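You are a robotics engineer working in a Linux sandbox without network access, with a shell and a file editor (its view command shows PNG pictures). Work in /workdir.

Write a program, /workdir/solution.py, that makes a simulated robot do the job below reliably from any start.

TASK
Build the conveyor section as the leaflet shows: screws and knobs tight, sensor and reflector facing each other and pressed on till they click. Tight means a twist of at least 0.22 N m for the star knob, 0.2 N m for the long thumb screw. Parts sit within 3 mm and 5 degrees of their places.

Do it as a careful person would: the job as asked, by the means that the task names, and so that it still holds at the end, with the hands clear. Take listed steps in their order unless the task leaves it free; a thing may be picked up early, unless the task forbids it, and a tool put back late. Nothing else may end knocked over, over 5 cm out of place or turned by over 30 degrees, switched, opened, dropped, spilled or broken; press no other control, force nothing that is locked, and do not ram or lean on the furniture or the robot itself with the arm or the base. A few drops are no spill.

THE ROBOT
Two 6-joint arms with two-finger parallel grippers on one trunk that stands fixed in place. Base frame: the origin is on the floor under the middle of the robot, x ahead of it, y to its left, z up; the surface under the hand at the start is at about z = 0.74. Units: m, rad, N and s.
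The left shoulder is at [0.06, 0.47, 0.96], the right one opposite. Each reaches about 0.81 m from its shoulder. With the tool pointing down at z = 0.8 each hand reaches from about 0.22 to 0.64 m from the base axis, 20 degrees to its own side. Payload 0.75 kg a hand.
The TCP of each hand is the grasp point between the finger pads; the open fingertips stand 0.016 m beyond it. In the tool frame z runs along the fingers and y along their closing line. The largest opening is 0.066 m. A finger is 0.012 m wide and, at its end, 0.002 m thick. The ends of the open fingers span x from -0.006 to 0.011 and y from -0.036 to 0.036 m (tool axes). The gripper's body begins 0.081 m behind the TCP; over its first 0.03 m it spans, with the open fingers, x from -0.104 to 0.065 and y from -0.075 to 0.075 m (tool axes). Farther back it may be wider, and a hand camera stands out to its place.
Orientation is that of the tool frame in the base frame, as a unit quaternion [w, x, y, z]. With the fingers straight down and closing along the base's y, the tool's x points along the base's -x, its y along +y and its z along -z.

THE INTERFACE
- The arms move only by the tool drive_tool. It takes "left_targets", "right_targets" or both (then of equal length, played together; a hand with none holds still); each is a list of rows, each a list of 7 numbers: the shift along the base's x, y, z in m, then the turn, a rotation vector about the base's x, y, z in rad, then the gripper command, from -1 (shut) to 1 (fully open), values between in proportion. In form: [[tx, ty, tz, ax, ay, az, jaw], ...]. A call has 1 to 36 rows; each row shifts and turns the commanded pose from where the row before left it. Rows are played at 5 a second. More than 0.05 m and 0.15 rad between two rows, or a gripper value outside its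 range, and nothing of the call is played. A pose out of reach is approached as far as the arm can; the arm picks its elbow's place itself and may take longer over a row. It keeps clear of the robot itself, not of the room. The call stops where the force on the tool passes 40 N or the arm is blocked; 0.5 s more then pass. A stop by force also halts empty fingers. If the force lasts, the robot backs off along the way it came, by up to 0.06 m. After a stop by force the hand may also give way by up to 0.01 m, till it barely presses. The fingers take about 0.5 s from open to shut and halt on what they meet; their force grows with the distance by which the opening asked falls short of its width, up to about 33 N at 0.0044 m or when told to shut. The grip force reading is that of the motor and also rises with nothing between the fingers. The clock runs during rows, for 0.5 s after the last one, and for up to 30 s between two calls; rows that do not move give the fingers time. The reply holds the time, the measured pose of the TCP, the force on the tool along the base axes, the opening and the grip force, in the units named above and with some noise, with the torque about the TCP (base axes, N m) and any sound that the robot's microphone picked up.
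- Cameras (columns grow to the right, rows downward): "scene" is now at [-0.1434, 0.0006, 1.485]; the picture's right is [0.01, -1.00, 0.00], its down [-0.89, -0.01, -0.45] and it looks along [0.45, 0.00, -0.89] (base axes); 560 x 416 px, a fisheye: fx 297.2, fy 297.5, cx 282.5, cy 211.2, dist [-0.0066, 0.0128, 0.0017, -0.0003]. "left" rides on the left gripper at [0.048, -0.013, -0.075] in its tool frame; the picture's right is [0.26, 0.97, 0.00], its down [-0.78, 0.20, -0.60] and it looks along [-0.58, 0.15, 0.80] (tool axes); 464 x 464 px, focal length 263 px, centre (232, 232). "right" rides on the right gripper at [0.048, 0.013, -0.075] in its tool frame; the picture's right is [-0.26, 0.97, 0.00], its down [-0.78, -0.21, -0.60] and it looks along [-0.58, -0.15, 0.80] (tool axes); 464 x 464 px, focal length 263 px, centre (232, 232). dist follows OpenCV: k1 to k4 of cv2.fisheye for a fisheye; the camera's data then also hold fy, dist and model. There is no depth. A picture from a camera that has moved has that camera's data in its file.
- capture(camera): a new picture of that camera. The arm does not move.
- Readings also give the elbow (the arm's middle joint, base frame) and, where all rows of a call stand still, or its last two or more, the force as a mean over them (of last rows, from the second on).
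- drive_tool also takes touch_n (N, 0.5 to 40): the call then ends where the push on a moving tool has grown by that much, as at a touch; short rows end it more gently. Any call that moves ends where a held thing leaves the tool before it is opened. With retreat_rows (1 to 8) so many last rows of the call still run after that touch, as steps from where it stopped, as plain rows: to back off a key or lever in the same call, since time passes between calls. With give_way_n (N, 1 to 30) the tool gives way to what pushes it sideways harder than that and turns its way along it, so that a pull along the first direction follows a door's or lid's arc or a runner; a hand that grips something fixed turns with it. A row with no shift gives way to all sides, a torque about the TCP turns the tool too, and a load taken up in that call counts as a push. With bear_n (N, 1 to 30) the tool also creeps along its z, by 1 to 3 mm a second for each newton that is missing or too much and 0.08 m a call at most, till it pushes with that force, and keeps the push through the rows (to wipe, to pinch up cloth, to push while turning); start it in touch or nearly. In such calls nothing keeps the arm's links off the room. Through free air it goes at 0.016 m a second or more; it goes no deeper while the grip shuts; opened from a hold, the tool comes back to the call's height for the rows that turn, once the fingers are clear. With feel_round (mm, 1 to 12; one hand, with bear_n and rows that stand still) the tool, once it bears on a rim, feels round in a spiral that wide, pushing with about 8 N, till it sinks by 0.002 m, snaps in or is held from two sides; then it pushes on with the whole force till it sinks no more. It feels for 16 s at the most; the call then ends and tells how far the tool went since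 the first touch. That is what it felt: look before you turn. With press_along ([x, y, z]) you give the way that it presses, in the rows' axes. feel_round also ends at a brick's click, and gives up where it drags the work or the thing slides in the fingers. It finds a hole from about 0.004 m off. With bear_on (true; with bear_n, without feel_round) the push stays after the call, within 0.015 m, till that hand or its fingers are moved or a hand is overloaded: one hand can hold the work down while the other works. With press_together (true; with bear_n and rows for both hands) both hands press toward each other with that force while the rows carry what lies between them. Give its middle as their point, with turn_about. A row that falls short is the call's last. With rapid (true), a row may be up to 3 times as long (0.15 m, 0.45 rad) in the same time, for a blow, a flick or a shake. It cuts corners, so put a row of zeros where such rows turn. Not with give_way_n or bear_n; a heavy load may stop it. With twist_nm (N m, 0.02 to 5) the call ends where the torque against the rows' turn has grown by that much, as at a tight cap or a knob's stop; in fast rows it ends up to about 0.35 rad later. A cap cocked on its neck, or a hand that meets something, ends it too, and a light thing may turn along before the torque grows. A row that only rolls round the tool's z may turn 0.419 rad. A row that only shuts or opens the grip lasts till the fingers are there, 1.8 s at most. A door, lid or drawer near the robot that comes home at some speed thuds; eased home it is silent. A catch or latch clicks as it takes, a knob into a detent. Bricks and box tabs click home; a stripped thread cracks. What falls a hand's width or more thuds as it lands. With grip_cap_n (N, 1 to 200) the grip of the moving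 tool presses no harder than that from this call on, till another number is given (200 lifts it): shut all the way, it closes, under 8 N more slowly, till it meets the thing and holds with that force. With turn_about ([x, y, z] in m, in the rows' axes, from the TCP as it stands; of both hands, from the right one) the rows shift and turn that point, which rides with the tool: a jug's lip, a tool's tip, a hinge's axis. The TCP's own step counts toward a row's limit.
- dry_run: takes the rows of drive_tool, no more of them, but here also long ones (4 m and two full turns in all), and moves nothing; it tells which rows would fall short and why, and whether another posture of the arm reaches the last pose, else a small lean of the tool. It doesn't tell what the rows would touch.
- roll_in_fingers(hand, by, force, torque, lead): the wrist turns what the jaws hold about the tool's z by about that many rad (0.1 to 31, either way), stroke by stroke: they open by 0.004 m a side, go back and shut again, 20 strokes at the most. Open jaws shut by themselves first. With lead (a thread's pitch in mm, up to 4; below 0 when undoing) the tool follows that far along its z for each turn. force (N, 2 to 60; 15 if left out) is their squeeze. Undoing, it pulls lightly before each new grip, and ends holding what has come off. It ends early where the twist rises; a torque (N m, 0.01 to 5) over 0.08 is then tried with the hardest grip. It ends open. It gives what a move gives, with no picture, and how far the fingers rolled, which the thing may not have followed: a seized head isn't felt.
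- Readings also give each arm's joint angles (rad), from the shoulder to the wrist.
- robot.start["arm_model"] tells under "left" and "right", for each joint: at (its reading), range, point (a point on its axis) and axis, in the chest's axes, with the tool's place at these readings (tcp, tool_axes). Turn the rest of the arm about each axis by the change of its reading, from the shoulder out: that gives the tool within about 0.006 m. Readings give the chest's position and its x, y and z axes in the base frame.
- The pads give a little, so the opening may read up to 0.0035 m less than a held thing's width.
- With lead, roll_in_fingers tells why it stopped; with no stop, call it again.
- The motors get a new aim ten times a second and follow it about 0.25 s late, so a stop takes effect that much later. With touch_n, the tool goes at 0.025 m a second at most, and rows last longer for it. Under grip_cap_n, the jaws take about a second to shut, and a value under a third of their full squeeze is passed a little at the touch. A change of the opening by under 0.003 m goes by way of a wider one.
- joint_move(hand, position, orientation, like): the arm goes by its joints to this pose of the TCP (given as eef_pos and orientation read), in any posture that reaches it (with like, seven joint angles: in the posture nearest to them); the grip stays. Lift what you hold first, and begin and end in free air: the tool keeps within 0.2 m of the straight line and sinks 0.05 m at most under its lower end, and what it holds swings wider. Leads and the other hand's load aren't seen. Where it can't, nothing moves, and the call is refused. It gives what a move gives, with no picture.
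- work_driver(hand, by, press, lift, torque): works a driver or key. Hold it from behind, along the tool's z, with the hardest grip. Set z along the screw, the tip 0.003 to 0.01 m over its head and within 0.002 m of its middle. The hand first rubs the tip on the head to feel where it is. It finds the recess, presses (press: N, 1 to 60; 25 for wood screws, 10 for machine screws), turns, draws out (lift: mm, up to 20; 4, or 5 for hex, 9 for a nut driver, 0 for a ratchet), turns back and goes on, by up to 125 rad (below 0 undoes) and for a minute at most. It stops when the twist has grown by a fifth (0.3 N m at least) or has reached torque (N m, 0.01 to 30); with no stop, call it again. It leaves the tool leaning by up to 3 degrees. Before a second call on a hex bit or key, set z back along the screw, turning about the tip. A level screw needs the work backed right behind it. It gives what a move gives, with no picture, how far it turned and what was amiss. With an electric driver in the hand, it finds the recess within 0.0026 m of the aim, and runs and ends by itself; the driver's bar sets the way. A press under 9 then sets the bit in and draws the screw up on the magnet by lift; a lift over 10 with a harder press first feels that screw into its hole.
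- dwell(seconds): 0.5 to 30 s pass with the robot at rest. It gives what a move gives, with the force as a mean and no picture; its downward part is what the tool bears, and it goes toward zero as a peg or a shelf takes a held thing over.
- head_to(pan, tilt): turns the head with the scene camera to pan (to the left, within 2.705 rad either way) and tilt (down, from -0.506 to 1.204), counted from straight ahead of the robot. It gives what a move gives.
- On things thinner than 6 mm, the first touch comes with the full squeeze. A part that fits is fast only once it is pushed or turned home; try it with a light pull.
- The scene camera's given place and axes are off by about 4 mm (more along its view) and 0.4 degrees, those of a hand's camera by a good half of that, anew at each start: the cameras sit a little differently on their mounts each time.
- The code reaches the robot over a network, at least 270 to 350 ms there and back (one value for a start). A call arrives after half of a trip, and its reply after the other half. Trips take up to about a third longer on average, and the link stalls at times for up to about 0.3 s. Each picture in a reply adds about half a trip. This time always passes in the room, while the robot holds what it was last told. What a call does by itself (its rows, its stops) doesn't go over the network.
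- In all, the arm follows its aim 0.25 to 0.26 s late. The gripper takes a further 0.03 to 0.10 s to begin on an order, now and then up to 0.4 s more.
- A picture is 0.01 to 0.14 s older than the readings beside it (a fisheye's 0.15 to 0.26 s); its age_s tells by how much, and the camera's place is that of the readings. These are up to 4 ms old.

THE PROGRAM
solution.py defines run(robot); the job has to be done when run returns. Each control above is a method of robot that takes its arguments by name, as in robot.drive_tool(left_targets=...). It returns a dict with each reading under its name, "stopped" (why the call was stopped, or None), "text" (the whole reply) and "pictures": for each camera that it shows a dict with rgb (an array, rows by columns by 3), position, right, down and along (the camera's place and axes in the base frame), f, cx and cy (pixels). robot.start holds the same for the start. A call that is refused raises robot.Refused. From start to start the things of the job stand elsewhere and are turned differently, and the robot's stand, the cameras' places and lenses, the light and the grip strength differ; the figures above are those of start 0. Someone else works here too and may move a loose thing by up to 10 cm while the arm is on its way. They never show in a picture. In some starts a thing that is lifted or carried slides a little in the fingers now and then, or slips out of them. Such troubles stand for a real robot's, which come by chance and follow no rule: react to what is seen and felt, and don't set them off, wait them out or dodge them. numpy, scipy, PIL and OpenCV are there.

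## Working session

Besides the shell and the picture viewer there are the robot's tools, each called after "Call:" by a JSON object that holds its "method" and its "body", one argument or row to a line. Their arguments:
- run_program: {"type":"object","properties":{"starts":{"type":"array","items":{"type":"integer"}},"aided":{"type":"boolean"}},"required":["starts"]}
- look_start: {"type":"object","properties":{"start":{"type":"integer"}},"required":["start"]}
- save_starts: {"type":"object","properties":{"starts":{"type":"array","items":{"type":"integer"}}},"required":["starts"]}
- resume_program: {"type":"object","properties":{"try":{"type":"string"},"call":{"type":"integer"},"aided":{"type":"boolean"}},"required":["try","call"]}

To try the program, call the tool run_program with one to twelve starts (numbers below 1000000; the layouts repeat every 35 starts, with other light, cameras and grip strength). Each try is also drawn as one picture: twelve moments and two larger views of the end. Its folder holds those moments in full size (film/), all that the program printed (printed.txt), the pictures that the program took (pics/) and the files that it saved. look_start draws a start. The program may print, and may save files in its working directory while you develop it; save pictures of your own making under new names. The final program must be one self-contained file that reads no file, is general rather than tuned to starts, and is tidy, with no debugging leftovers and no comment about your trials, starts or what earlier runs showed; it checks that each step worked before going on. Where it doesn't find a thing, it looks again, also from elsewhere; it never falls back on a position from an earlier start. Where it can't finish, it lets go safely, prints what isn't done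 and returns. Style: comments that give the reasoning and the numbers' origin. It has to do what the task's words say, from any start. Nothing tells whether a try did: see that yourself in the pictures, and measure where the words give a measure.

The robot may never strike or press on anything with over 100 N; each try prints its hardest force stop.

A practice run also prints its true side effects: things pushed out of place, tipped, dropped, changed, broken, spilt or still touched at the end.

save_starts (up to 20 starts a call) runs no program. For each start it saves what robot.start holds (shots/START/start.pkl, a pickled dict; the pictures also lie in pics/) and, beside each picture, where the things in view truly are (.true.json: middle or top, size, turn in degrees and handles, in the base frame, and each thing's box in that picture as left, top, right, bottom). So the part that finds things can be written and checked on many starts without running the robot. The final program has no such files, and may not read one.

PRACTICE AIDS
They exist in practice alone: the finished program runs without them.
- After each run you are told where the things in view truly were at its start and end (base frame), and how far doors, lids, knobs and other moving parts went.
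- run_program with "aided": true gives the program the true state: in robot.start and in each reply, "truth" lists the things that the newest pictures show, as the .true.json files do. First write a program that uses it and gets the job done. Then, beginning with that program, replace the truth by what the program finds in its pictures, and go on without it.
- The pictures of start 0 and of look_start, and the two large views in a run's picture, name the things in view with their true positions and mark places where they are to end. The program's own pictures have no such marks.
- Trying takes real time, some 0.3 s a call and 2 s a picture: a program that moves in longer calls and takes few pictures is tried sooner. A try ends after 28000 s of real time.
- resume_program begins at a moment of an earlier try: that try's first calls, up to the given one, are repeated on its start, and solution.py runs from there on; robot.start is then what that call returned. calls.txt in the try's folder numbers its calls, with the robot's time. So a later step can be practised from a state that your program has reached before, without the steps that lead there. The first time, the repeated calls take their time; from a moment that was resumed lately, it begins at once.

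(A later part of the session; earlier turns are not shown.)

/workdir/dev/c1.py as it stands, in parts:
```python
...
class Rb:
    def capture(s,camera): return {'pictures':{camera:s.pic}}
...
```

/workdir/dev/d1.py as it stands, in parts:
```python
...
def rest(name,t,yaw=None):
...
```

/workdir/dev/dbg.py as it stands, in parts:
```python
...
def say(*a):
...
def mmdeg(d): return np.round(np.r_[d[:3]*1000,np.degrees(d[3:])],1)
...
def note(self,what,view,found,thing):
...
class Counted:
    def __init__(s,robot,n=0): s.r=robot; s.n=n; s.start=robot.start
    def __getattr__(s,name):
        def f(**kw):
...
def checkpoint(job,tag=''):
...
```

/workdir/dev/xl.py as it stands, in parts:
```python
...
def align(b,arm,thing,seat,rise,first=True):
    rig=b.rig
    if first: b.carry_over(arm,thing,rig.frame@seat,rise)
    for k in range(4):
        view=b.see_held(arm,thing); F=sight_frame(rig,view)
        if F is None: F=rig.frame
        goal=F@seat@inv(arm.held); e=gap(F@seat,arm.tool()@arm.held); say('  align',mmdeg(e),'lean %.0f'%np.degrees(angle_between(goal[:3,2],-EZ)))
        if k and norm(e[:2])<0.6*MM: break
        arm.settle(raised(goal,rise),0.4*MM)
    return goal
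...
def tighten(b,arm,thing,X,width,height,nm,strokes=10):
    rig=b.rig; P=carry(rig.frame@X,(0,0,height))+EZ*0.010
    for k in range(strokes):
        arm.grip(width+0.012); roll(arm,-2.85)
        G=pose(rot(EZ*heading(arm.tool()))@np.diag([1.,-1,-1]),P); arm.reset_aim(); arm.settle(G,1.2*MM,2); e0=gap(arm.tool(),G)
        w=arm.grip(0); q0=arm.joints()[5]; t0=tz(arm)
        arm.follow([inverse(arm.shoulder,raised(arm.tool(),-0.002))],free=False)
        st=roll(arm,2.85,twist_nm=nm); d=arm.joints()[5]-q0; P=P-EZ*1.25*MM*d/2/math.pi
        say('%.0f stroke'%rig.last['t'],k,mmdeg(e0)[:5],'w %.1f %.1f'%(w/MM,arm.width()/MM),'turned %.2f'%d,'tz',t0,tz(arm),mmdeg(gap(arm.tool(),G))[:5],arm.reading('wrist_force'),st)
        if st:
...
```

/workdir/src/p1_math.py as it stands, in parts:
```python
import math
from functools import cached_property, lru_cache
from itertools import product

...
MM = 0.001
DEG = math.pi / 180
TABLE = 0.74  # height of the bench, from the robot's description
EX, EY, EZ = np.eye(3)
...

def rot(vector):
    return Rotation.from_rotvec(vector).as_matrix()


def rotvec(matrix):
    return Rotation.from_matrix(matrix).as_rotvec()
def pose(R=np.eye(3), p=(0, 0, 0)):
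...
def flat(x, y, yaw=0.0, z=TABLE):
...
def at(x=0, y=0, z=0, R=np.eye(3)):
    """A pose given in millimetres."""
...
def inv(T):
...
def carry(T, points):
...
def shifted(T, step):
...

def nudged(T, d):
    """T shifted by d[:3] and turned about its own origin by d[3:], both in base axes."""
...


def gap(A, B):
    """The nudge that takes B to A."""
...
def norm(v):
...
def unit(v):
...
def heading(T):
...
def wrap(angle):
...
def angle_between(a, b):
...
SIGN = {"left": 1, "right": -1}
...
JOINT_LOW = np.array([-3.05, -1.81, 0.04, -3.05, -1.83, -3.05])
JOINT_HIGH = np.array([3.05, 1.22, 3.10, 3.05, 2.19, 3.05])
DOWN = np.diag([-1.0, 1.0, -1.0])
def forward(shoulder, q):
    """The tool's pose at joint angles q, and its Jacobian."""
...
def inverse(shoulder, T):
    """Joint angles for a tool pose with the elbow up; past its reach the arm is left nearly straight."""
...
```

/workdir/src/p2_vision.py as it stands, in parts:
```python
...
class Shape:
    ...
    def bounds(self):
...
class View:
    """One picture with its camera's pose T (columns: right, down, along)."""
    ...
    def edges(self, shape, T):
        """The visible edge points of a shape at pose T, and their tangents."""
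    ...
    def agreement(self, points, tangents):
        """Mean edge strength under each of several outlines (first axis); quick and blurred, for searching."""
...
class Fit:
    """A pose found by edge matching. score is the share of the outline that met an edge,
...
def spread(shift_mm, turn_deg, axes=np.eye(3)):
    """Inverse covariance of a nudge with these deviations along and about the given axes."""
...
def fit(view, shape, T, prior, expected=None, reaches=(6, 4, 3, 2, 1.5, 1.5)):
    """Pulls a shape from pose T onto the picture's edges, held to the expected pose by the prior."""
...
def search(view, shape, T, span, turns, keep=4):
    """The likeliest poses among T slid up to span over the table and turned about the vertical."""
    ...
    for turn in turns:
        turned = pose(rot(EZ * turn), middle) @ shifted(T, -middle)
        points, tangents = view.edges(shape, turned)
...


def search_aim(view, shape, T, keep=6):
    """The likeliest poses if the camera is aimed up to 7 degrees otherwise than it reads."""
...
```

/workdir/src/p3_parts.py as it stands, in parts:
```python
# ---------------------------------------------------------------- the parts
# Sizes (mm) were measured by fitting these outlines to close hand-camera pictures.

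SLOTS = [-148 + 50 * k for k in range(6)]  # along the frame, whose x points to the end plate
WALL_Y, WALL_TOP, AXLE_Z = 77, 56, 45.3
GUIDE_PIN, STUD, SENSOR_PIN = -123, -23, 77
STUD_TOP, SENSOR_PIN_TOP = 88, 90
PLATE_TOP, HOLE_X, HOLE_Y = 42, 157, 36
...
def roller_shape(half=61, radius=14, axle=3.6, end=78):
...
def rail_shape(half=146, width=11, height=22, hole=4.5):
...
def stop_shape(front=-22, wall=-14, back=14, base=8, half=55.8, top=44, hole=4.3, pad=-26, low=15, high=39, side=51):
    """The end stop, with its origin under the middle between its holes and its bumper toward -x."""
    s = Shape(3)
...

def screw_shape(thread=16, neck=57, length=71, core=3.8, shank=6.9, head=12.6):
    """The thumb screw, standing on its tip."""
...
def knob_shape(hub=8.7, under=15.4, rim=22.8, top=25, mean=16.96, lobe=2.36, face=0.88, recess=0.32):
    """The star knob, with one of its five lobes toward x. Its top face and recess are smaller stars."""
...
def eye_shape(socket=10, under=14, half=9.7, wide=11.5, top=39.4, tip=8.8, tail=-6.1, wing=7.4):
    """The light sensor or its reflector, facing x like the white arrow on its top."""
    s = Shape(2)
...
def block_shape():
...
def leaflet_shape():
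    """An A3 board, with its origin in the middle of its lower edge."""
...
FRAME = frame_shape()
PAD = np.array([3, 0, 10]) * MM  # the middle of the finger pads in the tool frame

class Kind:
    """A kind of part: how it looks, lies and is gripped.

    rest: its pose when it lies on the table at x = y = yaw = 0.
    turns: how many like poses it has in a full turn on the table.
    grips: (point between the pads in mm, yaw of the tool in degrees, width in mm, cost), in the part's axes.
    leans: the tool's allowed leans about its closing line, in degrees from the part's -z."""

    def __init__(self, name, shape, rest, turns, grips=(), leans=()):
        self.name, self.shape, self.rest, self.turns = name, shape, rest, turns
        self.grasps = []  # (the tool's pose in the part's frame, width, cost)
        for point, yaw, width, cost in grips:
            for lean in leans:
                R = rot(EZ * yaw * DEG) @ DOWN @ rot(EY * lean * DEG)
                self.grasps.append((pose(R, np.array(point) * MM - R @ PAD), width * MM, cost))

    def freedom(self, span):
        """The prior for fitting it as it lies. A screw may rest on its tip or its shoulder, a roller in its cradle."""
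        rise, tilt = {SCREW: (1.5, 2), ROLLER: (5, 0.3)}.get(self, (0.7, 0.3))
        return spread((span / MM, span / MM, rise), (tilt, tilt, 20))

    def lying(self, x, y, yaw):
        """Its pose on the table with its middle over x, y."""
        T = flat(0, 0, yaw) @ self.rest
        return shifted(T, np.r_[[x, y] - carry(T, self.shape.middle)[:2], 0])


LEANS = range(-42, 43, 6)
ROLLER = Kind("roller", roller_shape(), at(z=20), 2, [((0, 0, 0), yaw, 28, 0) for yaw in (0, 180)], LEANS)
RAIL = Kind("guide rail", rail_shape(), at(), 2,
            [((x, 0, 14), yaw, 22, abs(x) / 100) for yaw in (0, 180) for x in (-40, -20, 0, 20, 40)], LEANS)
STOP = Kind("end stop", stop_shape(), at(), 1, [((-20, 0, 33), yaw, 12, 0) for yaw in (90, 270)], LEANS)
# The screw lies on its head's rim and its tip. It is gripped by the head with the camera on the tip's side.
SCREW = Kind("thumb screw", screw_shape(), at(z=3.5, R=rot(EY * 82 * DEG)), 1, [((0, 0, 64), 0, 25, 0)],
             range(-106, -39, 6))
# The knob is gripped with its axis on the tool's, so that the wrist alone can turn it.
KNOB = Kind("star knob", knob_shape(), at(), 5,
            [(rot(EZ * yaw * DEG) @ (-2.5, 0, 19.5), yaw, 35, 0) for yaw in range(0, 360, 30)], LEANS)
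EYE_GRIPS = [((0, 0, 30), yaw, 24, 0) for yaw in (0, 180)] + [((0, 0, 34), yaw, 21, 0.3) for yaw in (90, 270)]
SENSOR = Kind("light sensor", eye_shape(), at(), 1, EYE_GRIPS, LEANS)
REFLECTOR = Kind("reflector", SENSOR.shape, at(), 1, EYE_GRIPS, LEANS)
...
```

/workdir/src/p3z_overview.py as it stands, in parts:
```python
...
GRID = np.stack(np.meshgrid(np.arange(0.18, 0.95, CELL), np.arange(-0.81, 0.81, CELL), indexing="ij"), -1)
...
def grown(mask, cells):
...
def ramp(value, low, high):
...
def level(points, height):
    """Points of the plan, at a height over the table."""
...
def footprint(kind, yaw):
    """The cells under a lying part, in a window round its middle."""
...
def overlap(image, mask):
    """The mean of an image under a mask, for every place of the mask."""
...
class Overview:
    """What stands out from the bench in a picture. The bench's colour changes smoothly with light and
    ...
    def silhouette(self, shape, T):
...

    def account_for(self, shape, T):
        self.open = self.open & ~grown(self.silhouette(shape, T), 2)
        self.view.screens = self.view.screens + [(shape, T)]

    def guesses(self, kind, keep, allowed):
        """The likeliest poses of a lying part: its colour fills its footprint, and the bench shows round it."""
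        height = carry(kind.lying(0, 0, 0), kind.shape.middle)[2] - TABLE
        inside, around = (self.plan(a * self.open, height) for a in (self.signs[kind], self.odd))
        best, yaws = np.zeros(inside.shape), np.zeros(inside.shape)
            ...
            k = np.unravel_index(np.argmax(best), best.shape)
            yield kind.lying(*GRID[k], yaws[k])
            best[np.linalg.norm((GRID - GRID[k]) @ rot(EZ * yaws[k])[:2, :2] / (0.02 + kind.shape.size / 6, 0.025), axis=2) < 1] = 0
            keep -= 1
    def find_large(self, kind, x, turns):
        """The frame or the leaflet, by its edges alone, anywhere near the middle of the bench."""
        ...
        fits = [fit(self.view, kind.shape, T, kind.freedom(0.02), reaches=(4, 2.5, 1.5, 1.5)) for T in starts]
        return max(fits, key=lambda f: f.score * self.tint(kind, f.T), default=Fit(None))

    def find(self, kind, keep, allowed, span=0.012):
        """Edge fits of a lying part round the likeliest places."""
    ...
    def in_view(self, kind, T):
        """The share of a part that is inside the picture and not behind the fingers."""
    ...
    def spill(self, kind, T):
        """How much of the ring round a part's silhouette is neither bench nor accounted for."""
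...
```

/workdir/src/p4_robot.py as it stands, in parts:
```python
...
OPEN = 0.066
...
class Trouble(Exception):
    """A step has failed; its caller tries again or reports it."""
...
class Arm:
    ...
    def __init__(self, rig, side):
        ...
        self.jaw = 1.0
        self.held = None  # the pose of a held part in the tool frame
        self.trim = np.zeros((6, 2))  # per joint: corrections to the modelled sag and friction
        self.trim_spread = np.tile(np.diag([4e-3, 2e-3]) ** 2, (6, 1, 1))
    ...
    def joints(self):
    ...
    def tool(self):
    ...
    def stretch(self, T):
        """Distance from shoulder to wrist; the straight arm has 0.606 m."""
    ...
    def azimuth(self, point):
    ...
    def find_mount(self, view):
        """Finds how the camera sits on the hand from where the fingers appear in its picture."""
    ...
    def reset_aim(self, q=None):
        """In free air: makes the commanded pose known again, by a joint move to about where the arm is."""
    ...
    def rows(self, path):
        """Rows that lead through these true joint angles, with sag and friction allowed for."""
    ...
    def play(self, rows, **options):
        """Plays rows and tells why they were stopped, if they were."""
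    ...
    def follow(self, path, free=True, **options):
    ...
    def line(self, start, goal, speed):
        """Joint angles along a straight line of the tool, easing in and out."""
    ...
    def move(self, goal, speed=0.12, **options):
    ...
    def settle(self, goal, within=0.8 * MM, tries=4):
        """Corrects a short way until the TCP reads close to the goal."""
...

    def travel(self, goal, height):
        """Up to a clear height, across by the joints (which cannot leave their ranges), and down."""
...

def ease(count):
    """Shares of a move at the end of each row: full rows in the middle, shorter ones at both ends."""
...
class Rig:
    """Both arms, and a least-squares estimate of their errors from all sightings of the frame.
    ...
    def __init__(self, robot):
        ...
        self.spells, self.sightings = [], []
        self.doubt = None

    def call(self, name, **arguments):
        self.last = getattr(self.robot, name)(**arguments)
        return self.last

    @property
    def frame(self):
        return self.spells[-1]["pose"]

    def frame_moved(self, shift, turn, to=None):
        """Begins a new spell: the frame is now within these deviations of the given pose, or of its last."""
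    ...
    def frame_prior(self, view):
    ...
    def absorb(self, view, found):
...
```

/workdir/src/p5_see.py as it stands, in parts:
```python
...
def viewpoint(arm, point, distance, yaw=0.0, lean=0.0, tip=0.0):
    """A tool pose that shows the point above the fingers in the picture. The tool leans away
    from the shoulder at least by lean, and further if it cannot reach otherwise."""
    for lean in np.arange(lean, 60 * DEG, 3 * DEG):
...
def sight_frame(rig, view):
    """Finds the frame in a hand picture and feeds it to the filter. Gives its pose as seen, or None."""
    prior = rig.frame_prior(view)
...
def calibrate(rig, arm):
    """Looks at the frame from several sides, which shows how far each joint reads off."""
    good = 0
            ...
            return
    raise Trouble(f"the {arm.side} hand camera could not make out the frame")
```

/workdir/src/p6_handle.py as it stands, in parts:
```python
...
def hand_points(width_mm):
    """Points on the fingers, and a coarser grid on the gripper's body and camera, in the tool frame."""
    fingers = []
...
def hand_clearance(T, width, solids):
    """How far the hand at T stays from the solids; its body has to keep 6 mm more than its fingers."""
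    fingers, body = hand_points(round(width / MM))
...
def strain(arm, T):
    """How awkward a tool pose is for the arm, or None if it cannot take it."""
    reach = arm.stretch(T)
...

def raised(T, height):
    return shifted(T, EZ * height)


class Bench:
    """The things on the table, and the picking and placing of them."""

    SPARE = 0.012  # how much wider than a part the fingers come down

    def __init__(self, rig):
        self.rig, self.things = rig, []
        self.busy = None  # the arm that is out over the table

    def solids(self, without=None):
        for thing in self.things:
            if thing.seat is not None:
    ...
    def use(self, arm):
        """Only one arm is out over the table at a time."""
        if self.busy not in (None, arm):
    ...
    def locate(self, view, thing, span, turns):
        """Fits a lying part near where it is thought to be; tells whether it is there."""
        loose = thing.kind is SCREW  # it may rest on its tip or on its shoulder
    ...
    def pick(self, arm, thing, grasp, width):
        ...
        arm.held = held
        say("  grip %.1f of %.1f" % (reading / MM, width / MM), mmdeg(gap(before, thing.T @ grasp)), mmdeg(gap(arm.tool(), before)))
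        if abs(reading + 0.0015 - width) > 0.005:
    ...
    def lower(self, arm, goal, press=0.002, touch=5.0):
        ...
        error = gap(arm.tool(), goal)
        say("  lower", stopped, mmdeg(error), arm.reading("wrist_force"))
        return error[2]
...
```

```bash
cd /workdir; mkdir -p old; cp src/*.py old/; mv src/p3z_overview.py src/p3z.tmp; rm src/p5_see.py src/p6_handle.py; mv src/p4_robot.py src/p5_robot.py; mv src/p3z.tmp src/p4_overview.py
python3 - <<'E'
s=open('/workdir/src/p3_parts.py').read()
a=s.index("class Kind:"); 
s=s[:a]+'''class Kind:
    """A kind of thing: how it looks, lies and is gripped.

    rest: its pose when it lies on the table at x = y = yaw = 0.
    turns: how many like poses it has in a full turn on the table.
    grips: (point between the pads in mm, yaw of the tool in degrees, width in mm, cost), in the part's axes.
    leans: the tool's allowed leans about its closing line, in degrees from the part's -z."""

    def __init__(self, name, shape, rest, turns, grips=(), leans=range(-42, 43, 6)):
        self.name, self.shape, self.rest, self.turns = name, shape, rest, turns
        self.grasps = []
        for point, yaw, width, cost in grips:
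            for lean in leans:
                R = rot(EZ * yaw * DEG) @ DOWN @ rot(EY * lean * DEG)
                self.grasps.append(Grasp(pose(R, np.array(point) * MM - R @ PAD), width * MM, cost, lean))

    def freedom(self, span):
        """The prior for fitting it as it lies. A screw may rest on its tip or its shoulder, a roller in its cradle."""
        rise, tilt = {SCREW: (1.5, 2), ROLLER: (5, 0.3)}.get(self, (0.7, 0.3))
        return spread((span / MM, span / MM, rise), (tilt, tilt, 20))

    def lying(self, x, y, yaw):
        """Its pose on the table with its middle over x, y."""
        T = flat(0, 0, yaw) @ self.rest
        return shifted(T, np.r_[[x, y] - carry(T, self.shape.middle)[:2], 0])

    def alike(self, T):
        """Poses that come to the same as T, since the part is round or alike at both ends."""
        if self is ROLLER:
            return [S for end in spins(T, EZ, (0, 180)) for S in spins(end, EX, range(-42, 43, 6))]
        return spins(T, EZ, range(0, 360, {SCREW: 12, KNOB: 30, RAIL: 180}.get(self, 360)))


Grasp = namedtuple("Grasp", "tool width cost lean")  # tool: the tool's pose in the part's frame

ROLLER = Kind("roller", roller_shape(), at(z=14), 2, [((0, 0, 0), yaw, 28, 0) for yaw in (0, 180)])
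RAIL = Kind("guide rail", rail_shape(), at(), 2,
            [((x, 0, 13), yaw, 22, abs(x) / 25) for yaw in (0, 180) for x in (-30, -15, 0, 15, 30)])
STOP = Kind("end stop", stop_shape(), at(), 1, [((-20, 0, 33), yaw, 12, 0) for yaw in (90, 270)])
# The screw lies on its head's rim and its tip. It is gripped by the head with the camera on the tip's side.
SCREW = Kind("thumb screw", screw_shape(), at(z=3.5, R=rot(EY * 82 * DEG)), 1, [((0, 0, 64), 0, 25, 0)],
             range(-106, -39, 6))
# The knob is gripped with its axis on the tool's, so that the wrist alone can turn it.
KNOB = Kind("star knob", knob_shape(), at(), 5, [((-3, 0, 19.5), 0, 35, 0)])
EYE_GRIPS = [((0, 0, 30), yaw, 24, 0) for yaw in (0, 180)] + [((0, 0, 34), yaw, 21, 0.3) for yaw in (90, 270)]
SENSOR = Kind("light sensor", eye_shape(), at(), 1, EYE_GRIPS)
REFLECTOR = Kind("reflector", SENSOR.shape, at(), 1, EYE_GRIPS)
BASE = Kind("frame", FRAME, at(), 1)
BLOCK = Kind("wooden block", block_shape(), at(), 2)
LEAFLET = Kind("leaflet", leaflet_shape(), at(z=5, R=rot(EY * 30 * DEG)), 1)

# How many there are of each kind, the large ones first, and how much of its silhouette must have its colour.
STOCK = {RAIL: (2, 0.88), STOP: (1, 0.75), BLOCK: (1, 0.55), ROLLER: (6, 0.75),
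         SENSOR: (1, 0.4), REFLECTOR: (1, 0.4), SCREW: (2, 0.65), KNOB: (2, 0.7)}


class Thing:
    """Something on the bench. seat is its pose in the frame's axes, while it rests on the frame."""

    def __init__(self, kind, T):
        self.kind, self.shape, self.name, self.T, self.seat = kind, kind.shape, kind.name, T, None

    @property
    def centre(self):
        return carry(self.T, self.shape.middle)
'''
open('/workdir/src/p3_parts.py','w').write(s)

s=open('/workdir/src/p1_math.py').read()
s=s.replace("import math\n","import math\nfrom collections import namedtuple\n")
s=s.replace('''def nudged(T, d):''','''def raised(T, height):
    return shifted(T, EZ * height)


def spins(T, axis, degrees):
    """T turned about one of its own axes by each of these angles."""
    return [T @ pose(rot(axis * d * DEG)) for d in degrees]


def swivelled(T, point, turn):
    """T turned about a point by a rotation vector."""
    return pose(rot(turn), point) @ shifted(T, -point)


def nudged(T, d):''')
s=s.replace('''def rot(vector):
    return Rotation.from_rotvec(vector).as_matrix()
''','''def rot(vector):
    if np.ndim(vector) > 1:
        return Rotation.from_rotvec(vector).as_matrix()
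    return cv2.Rodrigues(np.asarray(vector, float))[0]
''')
open('/workdir/src/p1_math.py','w').write(s)

s=open('/workdir/src/p2_vision.py').read()
s=s.replace("turned = pose(rot(EZ * turn), middle) @ shifted(T, -middle)","turned = swivelled(T, middle, EZ * turn)")
open('/workdir/src/p2_vision.py','w').write(s)

s=open('/workdir/src/p4_overview.py').read()
s=s.replace('''        return max(fits, key=lambda f: f.score * self.tint(kind, f.T), default=Fit(None))
''','''        best = max(fits, key=lambda f: f.score * self.tint(kind, f.T), default=Fit(None))
        if kind is BASE and best.count:  # end for end it looks much the same, so that is always tried too
            turned = search(self.view, FRAME, best.T, 0.008, [math.pi], 3)
            fits = [best] + [fit(self.view, FRAME, T, kind.freedom(0.02), reaches=(4, 2.5, 1.5, 1.5)) for T in turned]
            best = max(fits, key=lambda f: f.score)
        return best
''')
s=s.replace('''    def account_for(self, shape, T):
        self.open = self.open & ~grown(self.silhouette(shape, T), 2)
        self.view.screens = self.view.screens + [(shape, T)]
''','''    def account_for(self, solids, margin=2):
        for shape, T in solids:
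            self.open = self.open & ~grown(self.silhouette(shape, T), margin)

    @cached_property
    def bench(self):
        hull = cv2.convexHull(np.argwhere(self.bare)[:, ::-1].astype(np.int32))
        return ~grown(cv2.fillConvexPoly(np.zeros(self.bare.shape, np.uint8), hull, 1) == 0, 2)
''')
s=s.replace('''        height = carry(kind.lying(0, 0, 0), kind.shape.middle)[2] - TABLE
''','''        height = carry(kind.lying(0, 0, 0), kind.shape.middle)[2] - TABLE + 0.006 * (kind is ROLLER)
''').replace("            yield kind.lying(*GRID[k], yaws[k])\n","            yield raised(kind.lying(*GRID[k], yaws[k]), 0.006 * (kind is ROLLER))\n")
open('/workdir/src/p4_overview.py','w').write(s)

s=open('/workdir/src/p5_robot.py').read()
s=s.replace('''        self.held = None  # the pose of a held part in the tool frame
''','''        self.thing = None  # the part that it holds
        self.held = self.gripped = None  # that part's pose in the tool frame: as last seen, and as first gripped
        self.grip_width = 0.0
        self.keenness = 0.6  # the score that a true fit reaches with this camera in this light
''')
a=s.index("    def travel(self"); b=s.index("def ease(")
s=s[:a]+'''    def route(self, goal, height):
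        """Joint angles that lead up to a height, across by the joints (so within their ranges), and down."""
        start = self.tool()
        over = [raised(T, max(height - T[2, 3], 0)) for T in (start, goal)]
        a, b = (inverse(self.shoulder, T) for T in over)
        count = math.ceil(max(norm(over[1][:3, 3] - over[0][:3, 3]) / 0.04, np.abs(b - a).max() / 0.125, 1))
        across = []
        for s in ease(count):
            q = a + (b - a) * s
            T = forward(self.shoulder, q)[0]
            short = over[0][2, 3] * (1 - s) + over[1][2, 3] * s - T[2, 3]
            across.append(inverse(self.shoulder, raised(T, short)) if short > 0 else q)
        up, down = (self.line(A, B, 0.15) if abs(A[2, 3] - B[2, 3]) > 0.003 else [] for A, B in ((start, over[0]), (over[1], goal)))
        return up, across, down

    def set_jaws(self, width):
        """The opening that the fingers take during the next rows."""
        self.jaw = float(np.clip(2 * width / OPEN - 1, -1, 1))

    def grip(self, width):
        self.set_jaws(width)
        self.play([[0] * 6 + [self.jaw]])
        return self.width()

    def holds(self):
        return self.thing is not None and self.width() > self.grip_width - 0.005

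    def roll(self, to, step=0.42, **options):
        """Turns the last joint alone to this angle."""
        turn = to - self.offset[5] - self.aim[5]
        count = max(1, math.ceil(abs(turn) / step))
        axis = forward(self.told_shoulder, self.aim)[0][:3, 2]
        self.aim = self.aim + np.eye(6)[5] * turn
        return self.play([[0, 0, 0, *(axis * turn / count).tolist(), self.jaw]] * count, rapid=step > 0.147, **options)

    def twist(self):
        return float(self.reading("ft_torque") @ self.tool()[:3, 2])


'''+s[b:]
s=s.replace('''        self.doubt = None

    def call(self, name, **arguments):
        self.last = getattr(self.robot, name)(**arguments)
        return self.last
''','''        self.doubt = None
        self.heard = ""  # all sounds since this was last cleared

    def call(self, name, **arguments):
        try:
            self.last = getattr(self.robot, name)(**arguments)
        except self.robot.Refused as refusal:
            raise Trouble(f"a move was refused ({refusal})") from None
        self.heard += f" {self.last.get('heard') or ''}"
        return self.last
''')
open('/workdir/src/p5_robot.py','w').write(s)
E
cat > src/p6_bench.py <<'E'

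# ---------------------------------------------------------------- moving about and looking

SPARE = 0.012  # how much wider than a part the fingers come down


@lru_cache(maxsize=None)
def hand_points(width_mm):
    """Points on the fingers, and a coarser grid on the gripper's body and camera, in the tool frame."""
    fingers = []
    for m in (-1, 1):
        for z in np.arange(16, -64, -5.0):
            back = 16 - z
            for x, y in ((8.3 + 0.25 * back, 0), (8.3 + 0.2 * back, 1 + 0.46 * back),
                         (-2 - 0.36 * back, 0.1 * back), (-2 - 0.3 * back, 1 + 0.46 * back)):
                fingers.append((x, m * (width_mm / 2 + y), z))
        fingers += [(x, m * (width_mm / 2 + y), z) for y in (8, 20, 33, 46) for x, z in ((22, -43), (33, -56))]
    xs, ys = np.linspace(-104, 65, 13), np.linspace(-75, 75, 11)
    body = [(x, y, z) for x in xs for y in ys for z in (-81, -110, -140)
            if z == -81 or x in xs[[0, -1]] or y in ys[[0, -1]]]
    body += [(x, y, -68) for x in (38, 52) for y in (-30, -15, 0, 15, 30)]
    return np.array(fingers) * MM, np.array(body) * MM


def clearance(points, solids, least=0.02):
    """The least distance of the points from the table and the solids (shape, pose), up to a limit."""
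    least = min(points[:, 2].min() - TABLE, least)
    for shape, T in solids:
        local = carry(inv(T), points)
        near = ((local > shape.bounds[0] - least) & (local < shape.bounds[1] + least)).all(1)
        if near.any():
            least = min(least, shape.distance(local[near]).min())
    return least


def hand_clearance(T, width, solids):
    """How far the hand at T stays from the solids; its body has to keep 6 mm more than its fingers."""
    fingers, body = hand_points(round(width / MM))
    return min(clearance(carry(T, fingers), solids), clearance(carry(T, body), solids, 0.026) - 0.006)


def viewpoint(arm, point, distance, yaw=0.0, lean=0.0, tip=0.0):
    """A tool pose that shows the point above the fingers in the picture. The tool leans away
    from the shoulder at least by lean, and further if it cannot reach otherwise."""
    for lean in np.arange(lean, 60 * DEG, 3 * DEG):
        R = rot(EZ * arm.azimuth(point)) @ rot(EY * -lean) @ rot(EX * tip) @ rot(EZ * yaw) @ DOWN
        sight = unit([-0.27, 0.1 * SIGN[arm.side], 1])
        T = pose(R, point - R @ (sight * distance + arm.mount[:3, 3]))
        if arm.stretch(T) < 0.585:
            break
    return T


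class Bench:
    """What is known of the things on the table, and the looking that keeps it true."""

    def __init__(self, rig):
        self.rig, self.arms, self.things = rig, list(rig.arms.values()), []
        self.busy = None  # the arm that is out over the table
        self.head_fix = np.eye(4)  # takes what the head's camera sees to where the hands find it

    def solids(self, without=None):
        for thing in self.things:
            if thing.seat is not None:
                thing.T = self.rig.frame @ thing.seat
        frame = [(FRAME, self.rig.frame)] if self.rig.spells else []
        return frame + [(t.shape, t.T) for t in self.things if t is not without]

    def nearest_arm(self, point):
        return min(self.arms, key=lambda arm: norm(arm.shoulder - point) - 0.03 * (arm is self.busy))

    def go(self, arm, goal):
        """Takes the hand to a pose by the lowest way that clears everything, with what it holds."""
        solids = self.solids(arm.thing)
        points = np.vstack(hand_points(round(max(arm.width(), (arm.jaw + 1) / 2 * OPEN) / MM)))
        if arm.thing:
            points = np.vstack([points, carry(arm.held, arm.thing.shape.skin)])
        for height in np.arange(min(arm.tool()[2, 3], goal[2, 3]), 1.1, 0.012):
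            up, across, down = arm.route(goal, height)
            first = up[-1] if up else arm.joints()
            # The rows cut corners and the arm trails them, so the middle of a long way needs more room than its ends.
            steps = [(a + b) / 2 for a, b in zip([first] + across, across)] + across
            poses = [forward(arm.shoulder, q)[0] for q in steps]
            room = [min(0.018, 0.002 + 0.3 * min(norm(T[:3, 3] - E[:3, 3]) for E in (arm.tool(), goal))) for T in poses]
            if all(clearance(carry(T, points), solids) > need for T, need in zip(poses, room)):
                break
        else:
            raise Trouble(f"the {arm.side} arm found no clear way")
        stopped = arm.follow(up + across + down)
        if stopped:
            raise Trouble(f"the {arm.side} arm was stopped on its way ({stopped})")

    def park(self, arm):
        self.go(arm, pose(rot(EZ * 0.5 * SIGN[arm.side]) @ DOWN, (0.3, 0.6 * SIGN[arm.side], 1.0)))

    def use(self, arm):
        """Only one arm is out over the table at a time."""
        if self.busy not in (None, arm):
            self.park(self.busy)
        self.busy = arm

    def look(self, arm, without=None):
        view = arm.look()
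        view.screens = self.solids(without)
        return view

    def look_at(self, kind, T, distance, arm=None, yaw=0.0):
        """A hand picture of a place. Long parts get to lie across the picture, where the fingers hide none of them."""
        centre = carry(T, kind.shape.middle)
        arm = arm or self.nearest_arm(centre)
        if kind in (RAIL, ROLLER):
            yaw += np.clip(wrap(2 * (heading(T) - arm.azimuth(centre)) + math.pi) / 2, -1.1, 1.1)
        self.use(arm)
        arm.set_jaws(OPEN)
        self.go(arm, viewpoint(arm, centre, distance, yaw))
        return self.look(arm)

    def overview(self, pan=0.0, tilt=0.85):
        """The whole bench from the head, with the arms out of the way."""
        self.use(None)
        self.rig.call("head_to", pan=pan, tilt=tilt)
        self.rig.call("dwell", seconds=0.5)
        view = View(self.rig.robot.capture(camera="scene")["pictures"]["scene"])
        view.T = self.head_fix @ view.T
        return Overview(view)

    # -- the frame

    def find_frame(self):
        """Finds the leaflet, which is in the way of the hands, and the frame."""
        for pan, tilt in ((0, 0.85), (0.25, 1.0), (-0.25, 0.7)):
            sight = self.overview(pan, tilt)
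            leaflet = sight.find_large(LEAFLET, 0.77, range(-40, 41, 2))
            if leaflet.score > 0.5:  # true fits score over 0.6
                self.things = [t for t in self.things if t.kind is not LEAFLET] + [Thing(LEAFLET, leaflet.T)]
                sight.view.blind |= sight.silhouette(LEAFLET.shape, leaflet.T)
            frame = sight.find_large(BASE, 0.48, range(0, 360, 3))
            self.rig.note("scene frame", sight.view, frame, Thing(BASE, frame.T))
            if frame.score > 0.38:  # true fits score over 0.45, false ones about 0.3
                self.rig.frame_moved(0.01, 0.02, flat(*frame.T[:2, 3], heading(frame.T)))
                return
        raise Trouble("the frame was not found")

    def sight_frame(self, view, least=None):
        """Finds the frame in a hand picture and feeds it to the filter. Gives its pose as seen, or None."""
        rig = self.rig
        prior = rig.frame_prior(view)
        deviation = np.sqrt(np.diag(np.linalg.inv(prior)))
        if deviation[3:5].max() > 0.7 * DEG:
            starts = search_aim(view, FRAME, rig.frame)
        elif deviation[:2].max() > 2.5 * MM:
            starts = search(view, FRAME, rig.frame, 2.5 * deviation[:2].max(), np.linspace(-2.5, 2.5, 9) * deviation[5])
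        else:
            starts = [rig.frame]
        fits = [fit(view, FRAME, T, prior, rig.frame, (8, 6, 4, 3, 2, 1.5, 1.5)) for T in starts]
        found = max(fits, key=lambda f: f.score, default=Fit(None))
        rig.note("frame", view, found, None)
        view.frame_score = found.score
        if found.score < (least or 0.65 * rig.arms[view.side].keenness) or found.count < 80:
            return None
        seen = inv(view.T) @ found.T
        rig.absorb(view, found)
        return view.T @ seen

    def calibrate(self, arm):
        """Looks at the frame from several sides, which shows how far each joint reads off."""
        self.use(arm)
        scores = []
        for yaw, lean, tip, distance in ((0, 15, 0, 0.32), (-55, 25, 15, 0.27), (55, 5, -15, 0.27), (0, 0, 0, 0.22),
                                         (30, 25, 0, 0.3), (-30, 10, 0, 0.3), (0, 30, 0, 0.35)):
            self.go(arm, viewpoint(arm, carry(self.rig.frame, (0, 0, 0.04)), distance, yaw * DEG, lean * DEG, tip * DEG))
            view = self.look(arm)
            arm.find_mount(view)
            if self.sight_frame(view, 0.44) is not None:  # true fits score 0.48 to 0.85
                scores.append(view.frame_score)
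            if len(scores) == 4:
                arm.keenness = np.mean(scores)
                return
        raise Trouble(f"the {arm.side} hand camera could not make out the frame")

    def check_frame(self):
        """Looks at the frame from above; if it is not where it was, from the head and then again."""
        for _ in range(2):
            if self.sight_frame(self.look_at(BASE, self.rig.frame, 0.26, self.busy)) is not None:
                return
            self.find_frame()
        raise Trouble("the frame could not be made out")

    # -- the loose parts

    def missing(self, kind):
        return STOCK[kind][0] - sum(t.kind is kind for t in self.things)

    def take_stock(self, view):
        """Notes each missing part that a hand picture shows whole."""
        sight = Overview(view)
        sight.account_for(view.screens)
        near = np.linalg.norm(level(GRID, 0) - view.T[:3, 3], axis=2) < 0.48
        for kind, (_, tint) in STOCK.items():
            for found in sight.find(kind, self.missing(kind) + 2, near) if self.missing(kind) else ():
                if found.score < 0.55 * self.rig.arms[view.side].keenness or sight.tint(kind, found.T) < tint:
                    continue
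                # A small outline also fits on a corner of something larger, but then no bench shows round it.
                alone = sight.spill(kind, found.T) < (0.55 if kind.shape.size > 0.1 else 0.3)
                if alone and sight.in_view(kind, found.T) > 0.97 and self.missing(kind):
                    self.things.append(Thing(kind, found.T))
                    self.rig.note("found " + kind.name, view, found, self.things[-1])
                if alone:
                    sight.account_for([(kind.shape, found.T)])
                    view.screens = view.screens + [(kind.shape, found.T)]

    def seek(self, kinds):
        """Looks closely wherever the head sees something that might be a missing part, and then everywhere else."""
        sight = self.overview()
        reach = np.min([np.linalg.norm(GRID - arm.shoulder[:2], axis=2) for arm in self.arms], 0) < 0.76
        for kind in kinds:
            sight.account_for(self.solids())
            for guess in sight.guesses(kind, 2 * STOCK[kind][0] + 3, sight.bench & reach):
                sight.account_for(self.solids())
                if self.missing(kind) and sight.tint(kind, guess) > 0.15:
                    say("guess", kind.name, guess[:2, 3], "%.2f" % sight.tint(kind, guess))
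                    self.take_stock(self.look_at(kind, guess, 0.24 + 0.4 * kind.shape.size))
        for y, x in product((-0.5, -0.3, -0.1, 0.1, 0.3, 0.5), (0.33, 0.48, 0.63)):
            if any(self.missing(kind) for kind in kinds if kind is not BLOCK):
                say("sweep", x, y, [k.name for k in kinds if self.missing(k)])
                self.take_stock(self.look_at(KNOB, flat(x, y), 0.33))

    def locate(self, view, thing, span, turns):
        """Fits a lying part near where it is thought to be; tells whether it is there."""
        fits = [fit(view, thing.shape, T, thing.kind.freedom(span)) for T in search(view, thing.shape, thing.T, span, turns, 6)]
        found = max(fits, key=lambda f: f.score, default=Fit(None))
        self.rig.note(thing.name, view, found, thing)
        if found.score < 0.5 * self.rig.arms[view.side].keenness:
            return False
        thing.T = found.T
        if thing.seat is not None:
            thing.seat = inv(self.rig.frame) @ found.T
        return True

    def inspect(self, thing, arm=None):
        """Looks at a part from above, to learn just how it lies. If it is gone, looks round the place for it."""
        view = self.look_at(thing.kind, thing.T, 0.17 + 0.3 * thing.shape.size, arm)
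        turns = np.arange(0, 360 / thing.kind.turns, 8) if thing.shape.size < 0.1 else np.arange(-6, 7, 2)
        if not self.locate(view, thing, 0.012, turns * DEG):
            self.lose(thing)

    def lose(self, thing):
        self.things.remove(thing)
        self.take_stock(self.look_at(KNOB, flat(*thing.centre[:2]), 0.36))
        raise Trouble(f"the {thing.name} is no longer where it was")

    def free_places(self, kind, kept_clear):
        """Poses in which a part would lie on bare bench, each with a cost that is higher if it is cramped."""
        free = self.overview().bare & ~kept_clear
        places = []
        for yaw in np.arange(0, 180, 15 if kind is RAIL else 45) * DEG:
            fits, roomy = (overlap(free, grown(footprint(kind, yaw), cells))[::5, ::5] > 0.997 for cells in (5, 8))
            for point, wide in zip(GRID[::5, ::5][fits], roomy[fits]):
                places += [(0.1 * (not wide), kind.lying(*point, yaw + half)) for half in (0, math.pi)[:1 + (kind.turns == 1)]]
        return places
E
cat > src/p7_hands.py <<'E'

# ---------------------------------------------------------------- picking and placing

# approach: the tool's pose in the frame of the part as it lies; opening: of the fingers as they come down.
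Plan = namedtuple("Plan", "cost arm grasp approach opening")


def strain(arm, T):
    """How awkward a tool pose is for the arm, or None if it cannot take it."""
    reach = arm.stretch(T)
    if not 0.22 < reach < 0.598:
        return None
    q = inverse(arm.shoulder, T)
    if (q < JOINT_LOW + 0.15).any() or (q > JOINT_HIGH - 0.15).any() or abs(q[3]) > 1.9 or q[4] < 0.25:
        return None
    return (angle_between(T[:3, 2], -EZ) / 0.6) ** 2 + (max(reach - 0.57, 0) / 0.025) ** 2 + (q[5] / 4) ** 2


def easiest(arm, options, solids, limit=np.inf):
    """Of options (tool pose, opening, cost) the easiest that the hand can come down to, as (cost, index), or None."""
    ranked = []
    for k, (T, _, extra) in enumerate(options):
        low = strain(arm, T)
        high = None if low is None else strain(arm, raised(T, 0.035))
        if high is not None:
            ranked.append((max(low, high) + extra, k))
    best = None
    for cost, k in sorted(ranked):
        if cost < limit:
            T, opening, _ = options[k]
            room = hand_clearance(T, opening, solids)
            if room > 1.5 * MM:
                room = min([room] + [hand_clearance(raised(T, up), opening, solids) for up in (0.012, 0.025, 0.04)])
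            cost += max(0.0, 1 - room / 0.005)
            if room > 1.5 * MM and cost < limit:
                limit, best = cost, (cost, k)
    return best


def approaches(kind, T, grasp):
    """The ways to come at a lying part for a grasp, as options for easiest()."""
    opening = grasp.width + SPARE
    if kind is ROLLER:
        T = pose(rot(EZ * heading(T)), T[:3, 3])
    if kind in (ROLLER, SCREW):
        return [(S @ grasp.tool, opening, 0) for S in spins(T, EX if kind is ROLLER else EZ, range(-36, 37, 6))]
    if kind is KNOB:
        return [(S @ grasp.tool, opening, 0) for S in spins(T, EZ, range(0, 360, 24))]
    # Far out the hand may have to come at a part askew; the closing fingers then swivel it on the table.
    skews = {STOP: (0, -20, 20, -40, 40), RAIL: (0,)}.get(kind, (0, -22, 22))
    pads = carry(T @ grasp.tool, PAD)
    return [(swivelled(T @ grasp.tool, pads, EZ * skew * DEG), opening + abs(skew) * 0.5 * MM, abs(skew) / 10) for skew in skews]


class Hands(Bench):
    """The picking up, carrying and setting down of parts."""

    def plan(self, thing, start, goal, arms, upright=False):
        """The easiest way to take a part from one pose to another in one grip, or None."""
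        solids, goals, best = self.solids(thing), thing.kind.alike(goal), None
        for arm, grasp in product(arms, sorted(thing.kind.grasps, key=lambda g: abs(g.lean))):
            if upright and grasp.lean:
                continue
            limit = (best.cost if best else np.inf) - grasp.cost
            options = approaches(thing.kind, start, grasp)
            first = easiest(arm, options, solids, limit)
            last = first and easiest(arm, [(G @ grasp.tool, grasp.width + SPARE, 0) for G in goals], solids, limit - first[0])
            if last:
                T, opening, _ = options[first[1]]
                best = Plan(first[0] + last[0] + grasp.cost, arm, grasp, inv(start) @ T, opening)
        return best

    def pick(self, thing, plan):
        arm, grasp = plan.arm, plan.grasp
        self.use(arm)
        arm.set_jaws(plan.opening)
        top = carry(thing.T, thing.shape.skin)[:, 2].max()
        rise = top + 0.008 - carry(thing.T @ plan.approach, hand_points(round(plan.opening / MM))[0])[:, 2].min()
        self.go(arm, raised(thing.T @ plan.approach, rise))
        if not self.locate(self.look(arm, thing), thing, 0.003, [0]):
            self.lose(thing)
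        goal = thing.T @ plan.approach
        arm.settle(raised(goal, rise))
        if arm.move(goal, speed=0.05):
            raise Trouble(f"the fingers met something on the way down to the {thing.name}")
        arm.settle(goal, 1.5 * MM, 1)
        held = inv(arm.tool()) @ goal @ inv(grasp.tool)
        held[1, 3] -= carry(held @ grasp.tool, PAD)[1]  # the pads centre it
        reading = arm.grip(0)
        say("  grip %.1f of %.1f" % (reading / MM, grasp.width / MM), mmdeg(gap(arm.tool(), goal)))
        if abs(reading + 0.0015 - grasp.width) > 0.005:
            raise Trouble(f"the grip on the {thing.name} closed to {reading / MM:.0f} mm")
        arm.thing, arm.held, arm.gripped, arm.grip_width = thing, held, held, reading
        thing.origin, thing.origin_seat, thing.seat = thing.T, thing.seat, None
        arm.move(raised(arm.tool(), 0.02), speed=0.05)
        self.see_held(arm)

    def see_held(self, arm):
        """Measures how a part sits in the fingers. It stays centred between the pads, but can slide and swing."""
        thing = arm.thing
        if not arm.holds():
            raise Trouble(f"the {thing.name} slipped out of the fingers")
        view = self.look(arm, thing)
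        axes, pads, expected = view.tool[:3, :3], carry(view.tool, PAD), view.tool @ arm.gripped
        lever = np.eye(6)
        lever[:3, 3:] = -np.cross(np.eye(3), expected[:3, 3] - pads).T
        tight, loose = (lever.T @ spread(shift, turn, axes) @ lever for shift, turn in
                        (((1, 0.5, 0.4), (0.3, 0.5, 1)), ((4, 0.5, 4), (0.3, 8, 1))))
        found = max((fit(view, thing.shape, T, tight, reaches=(10, 7, 5, 3, 2, 1.5, 1.5))
                     for T in spins(expected, EZ, range(0, 72, 9) if thing.kind is KNOB else [0])), key=lambda f: f.score)
        steps = np.arange(-10, 10.1, 1.25) * MM
        slides = np.array([axes @ (x, 0, z) for x in steps for z in steps + 0.004])
        starts = []
        for swing in np.arange(-18, 18.1, 1.5) * DEG:
            T = swivelled(found.T, pads, axes[:, 1] * swing)
            points, tangents = view.edges(thing.shape, T)
            if len(points) >= 12:
                some = slice(None, None, 1 + len(points) // 120)
                scores = view.agreement(points[some] + slides[:, None], tangents[some])
                starts.append((scores.max(), shifted(T, slides[np.argmax(scores)])))
        slid = max((fit(view, thing.shape, T, loose, reaches=(4, 3, 2, 1.5, 1.5))
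                    for _, T in sorted(starts, key=lambda s: -s[0])[:4]), key=lambda f: f.score, default=Fit(None))
        thing.T = expected
        say("   slid? %.2f %.2f" % (found.score, slid.score), slid.count, slid.count and mmdeg(gap(inv(view.tool) @ slid.T, arm.gripped)))
        if slid.score > found.score + 0.12 and slid.count > 0.7 * found.count:
            found, arm.gripped = slid, inv(view.tool) @ slid.T
        self.rig.note("held " + thing.name, view, found, thing)
        if found.score > 0.4 * arm.keenness:
            thing.T = found.T
        arm.held = inv(view.tool) @ thing.T
        view.screens = view.screens + [(thing.shape, thing.T)]
        return view

    def best_goal(self, arm, goal):
        """Of the poses that come to the same as the goal, the one that is easiest for the held part."""
        goals = arm.thing.kind.alike(goal)
        options = [(G @ inv(arm.held), arm.grip_width + SPARE, 0) for G in goals]
        choice = easiest(arm, options, self.solids(arm.thing)) or easiest(arm, options, [])
        if not choice:
            raise Trouble(f"the {arm.thing.name} cannot be brought there as it now sits in the fingers")
        return goals[choice[1]]

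    def let_go(self, arm, back=0.04 * EZ):
        """Takes the load off the arm first, or it would spring as the fingers open."""
        arm.reset_aim()
        arm.grip(arm.grip_width + SPARE)
        arm.thing = None
        arm.move(shifted(arm.tool(), back), speed=0.06, free=False)
        arm.reset_aim()

    def set_down(self, arm, goal, on_frame=False):
        thing, goal = arm.thing, self.best_goal(arm, goal)
        self.go(arm, raised(goal @ inv(arm.held), 0.012))
        self.see_held(arm)
        arm.settle(raised(goal @ inv(arm.held), 0.006), 1.2 * MM, 2)
        arm.move(raised(goal @ inv(arm.held), -0.003), speed=0.03, free=False)
        say("  set down", mmdeg(gap(arm.tool() @ arm.held, goal)))
        thing.T = shifted(goal, gap(arm.tool() @ arm.held, goal)[:3] * (1, 1, 0))
        thing.T = righted(thing.kind, thing.T)
        thing.seat = inv(self.rig.frame) @ thing.T if on_frame else None
        self.let_go(arm)

    def shift(self, thing, places, onward=lambda T: True):
        """Moves a part to the first of these places (cost, pose) that it can be taken to and on from."""
        tried = []
        for _, T in sorted(places, key=lambda p: p[0]):
            if len(tried) < 40 and all(norm(gap(T, other) * (1, 1, 1, 0, 0, 0.08)) > 0.035 for other in tried):
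                tried.append(T)
                plan = self.plan(thing, thing.T, T, self.arms)
                if plan and onward(T):
                    say("shift", thing.name, T[:3, 3], "%.0f" % (heading(T) / DEG), plan.arm.side, "%.2f" % plan.cost, len(tried))
                    self.pick(thing, plan)
                    return self.set_down(plan.arm, T, on_frame=T[2, 3] > TABLE + 0.03)
        raise Trouble(f"no place was found to put the {thing.name} down")

    def fetch(self, thing, seat, upright=False):
        """Gets a part into a hand that can bring it to its seat, if need be by way of a place in between."""
        goal = self.rig.frame @ seat
        self.inspect(thing)
        plan = self.plan(thing, thing.T, goal, self.arms, upright)
        if plan is None or plan.cost > 6:
            places = [(0, self.rig.frame @ rail.seat @ at(x, 0, 22)) for rail in self.things for x in (-50, 50)
                      if thing.kind is KNOB and rail.kind is RAIL and rail.seat is not None]
            places += self.free_places(thing.kind, swept([self.rig.frame], 0.02))
            ends = [self.nearest_arm(point).shoulder[:2] for point in (thing.centre, goal[:3, 3])]
            places = [(cost + max(norm(T[:2, 3] - ends[0]), norm(T[:2, 3] - ends[1]) + 0.08 * upright, 0.42)
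                       + 0.1 * norm(T[:2, 3] - goal[:2, 3]), T) for cost, T in places]
            limit = plan.cost - 1 if plan else np.inf
            self.shift(thing, places, lambda T: getattr(self.plan(thing, T, goal, self.arms, upright), "cost", limit) < limit)
            self.inspect(thing, self.nearest_arm(goal[:3, 3]))
            plan = self.plan(thing, thing.T, goal, self.arms, upright)
            if plan is None:
                raise Trouble(f"neither hand can bring the {thing.name} to its place")
        say("plan", thing.name, plan.arm.side, "%.2f" % plan.cost, plan.grasp.lean, "%.0f" % (plan.opening / MM))
        self.pick(thing, plan)
        return plan.arm

    def recover(self):
        """After a trouble: puts back what is still held, and gets the hand open and clear."""
        arm = self.busy
        if arm is None:
            return
        thing = arm.thing
        arm.reset_aim()
        if arm.holds():
            arm.move(raised(arm.tool(), 0.04), speed=0.06, free=False)
            arm.reset_aim()
            if thing.origin_seat is not None:
                thing.origin = self.rig.frame @ thing.origin_seat
            return self.set_down(arm, thing.origin, thing.origin_seat is not None)
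        fell = arm.tool()
        arm.grip_width = max(arm.width(), arm.grip_width)
        self.let_go(arm)
        if thing:
            self.things.remove(thing)
            self.take_stock(self.look_at(KNOB, flat(*fell[:2, 3]), 0.36))


def righted(kind, T):
    """The same pose of a round part, turned about its axis to the way it is taken to lie."""
    if kind in (ROLLER, SCREW):
        return max(spins(T, EX if kind is ROLLER else EZ, range(0, 360, 2)), key=lambda S: S[2, :3] @ kind.rest[2, :3])
    return T


def swept(poses, margin):
    """The cells that the frame covers at any of these poses."""
    cells = np.zeros(GRID.shape[:2], bool)
    for T in poses:
        cells |= (np.abs((GRID - T[:2, 3]) @ T[:2, :2]) < FRAME.bounds[1][:2] + margin).all(2)
    return cells
E
cat > src/p8_job.py <<'E'

# ---------------------------------------------------------------- the job

# seat: the part's pose on the frame, as in the leaflet. entry: how far above it the part first meets its hole's rim.
Place = namedtuple("Place", "name kind seat entry")
PITCH = 1.25 * MM  # both threads are M8
STROKE = 2.85  # the wrist turns from minus to plus this angle
UPRIGHT_REACH = 0.582
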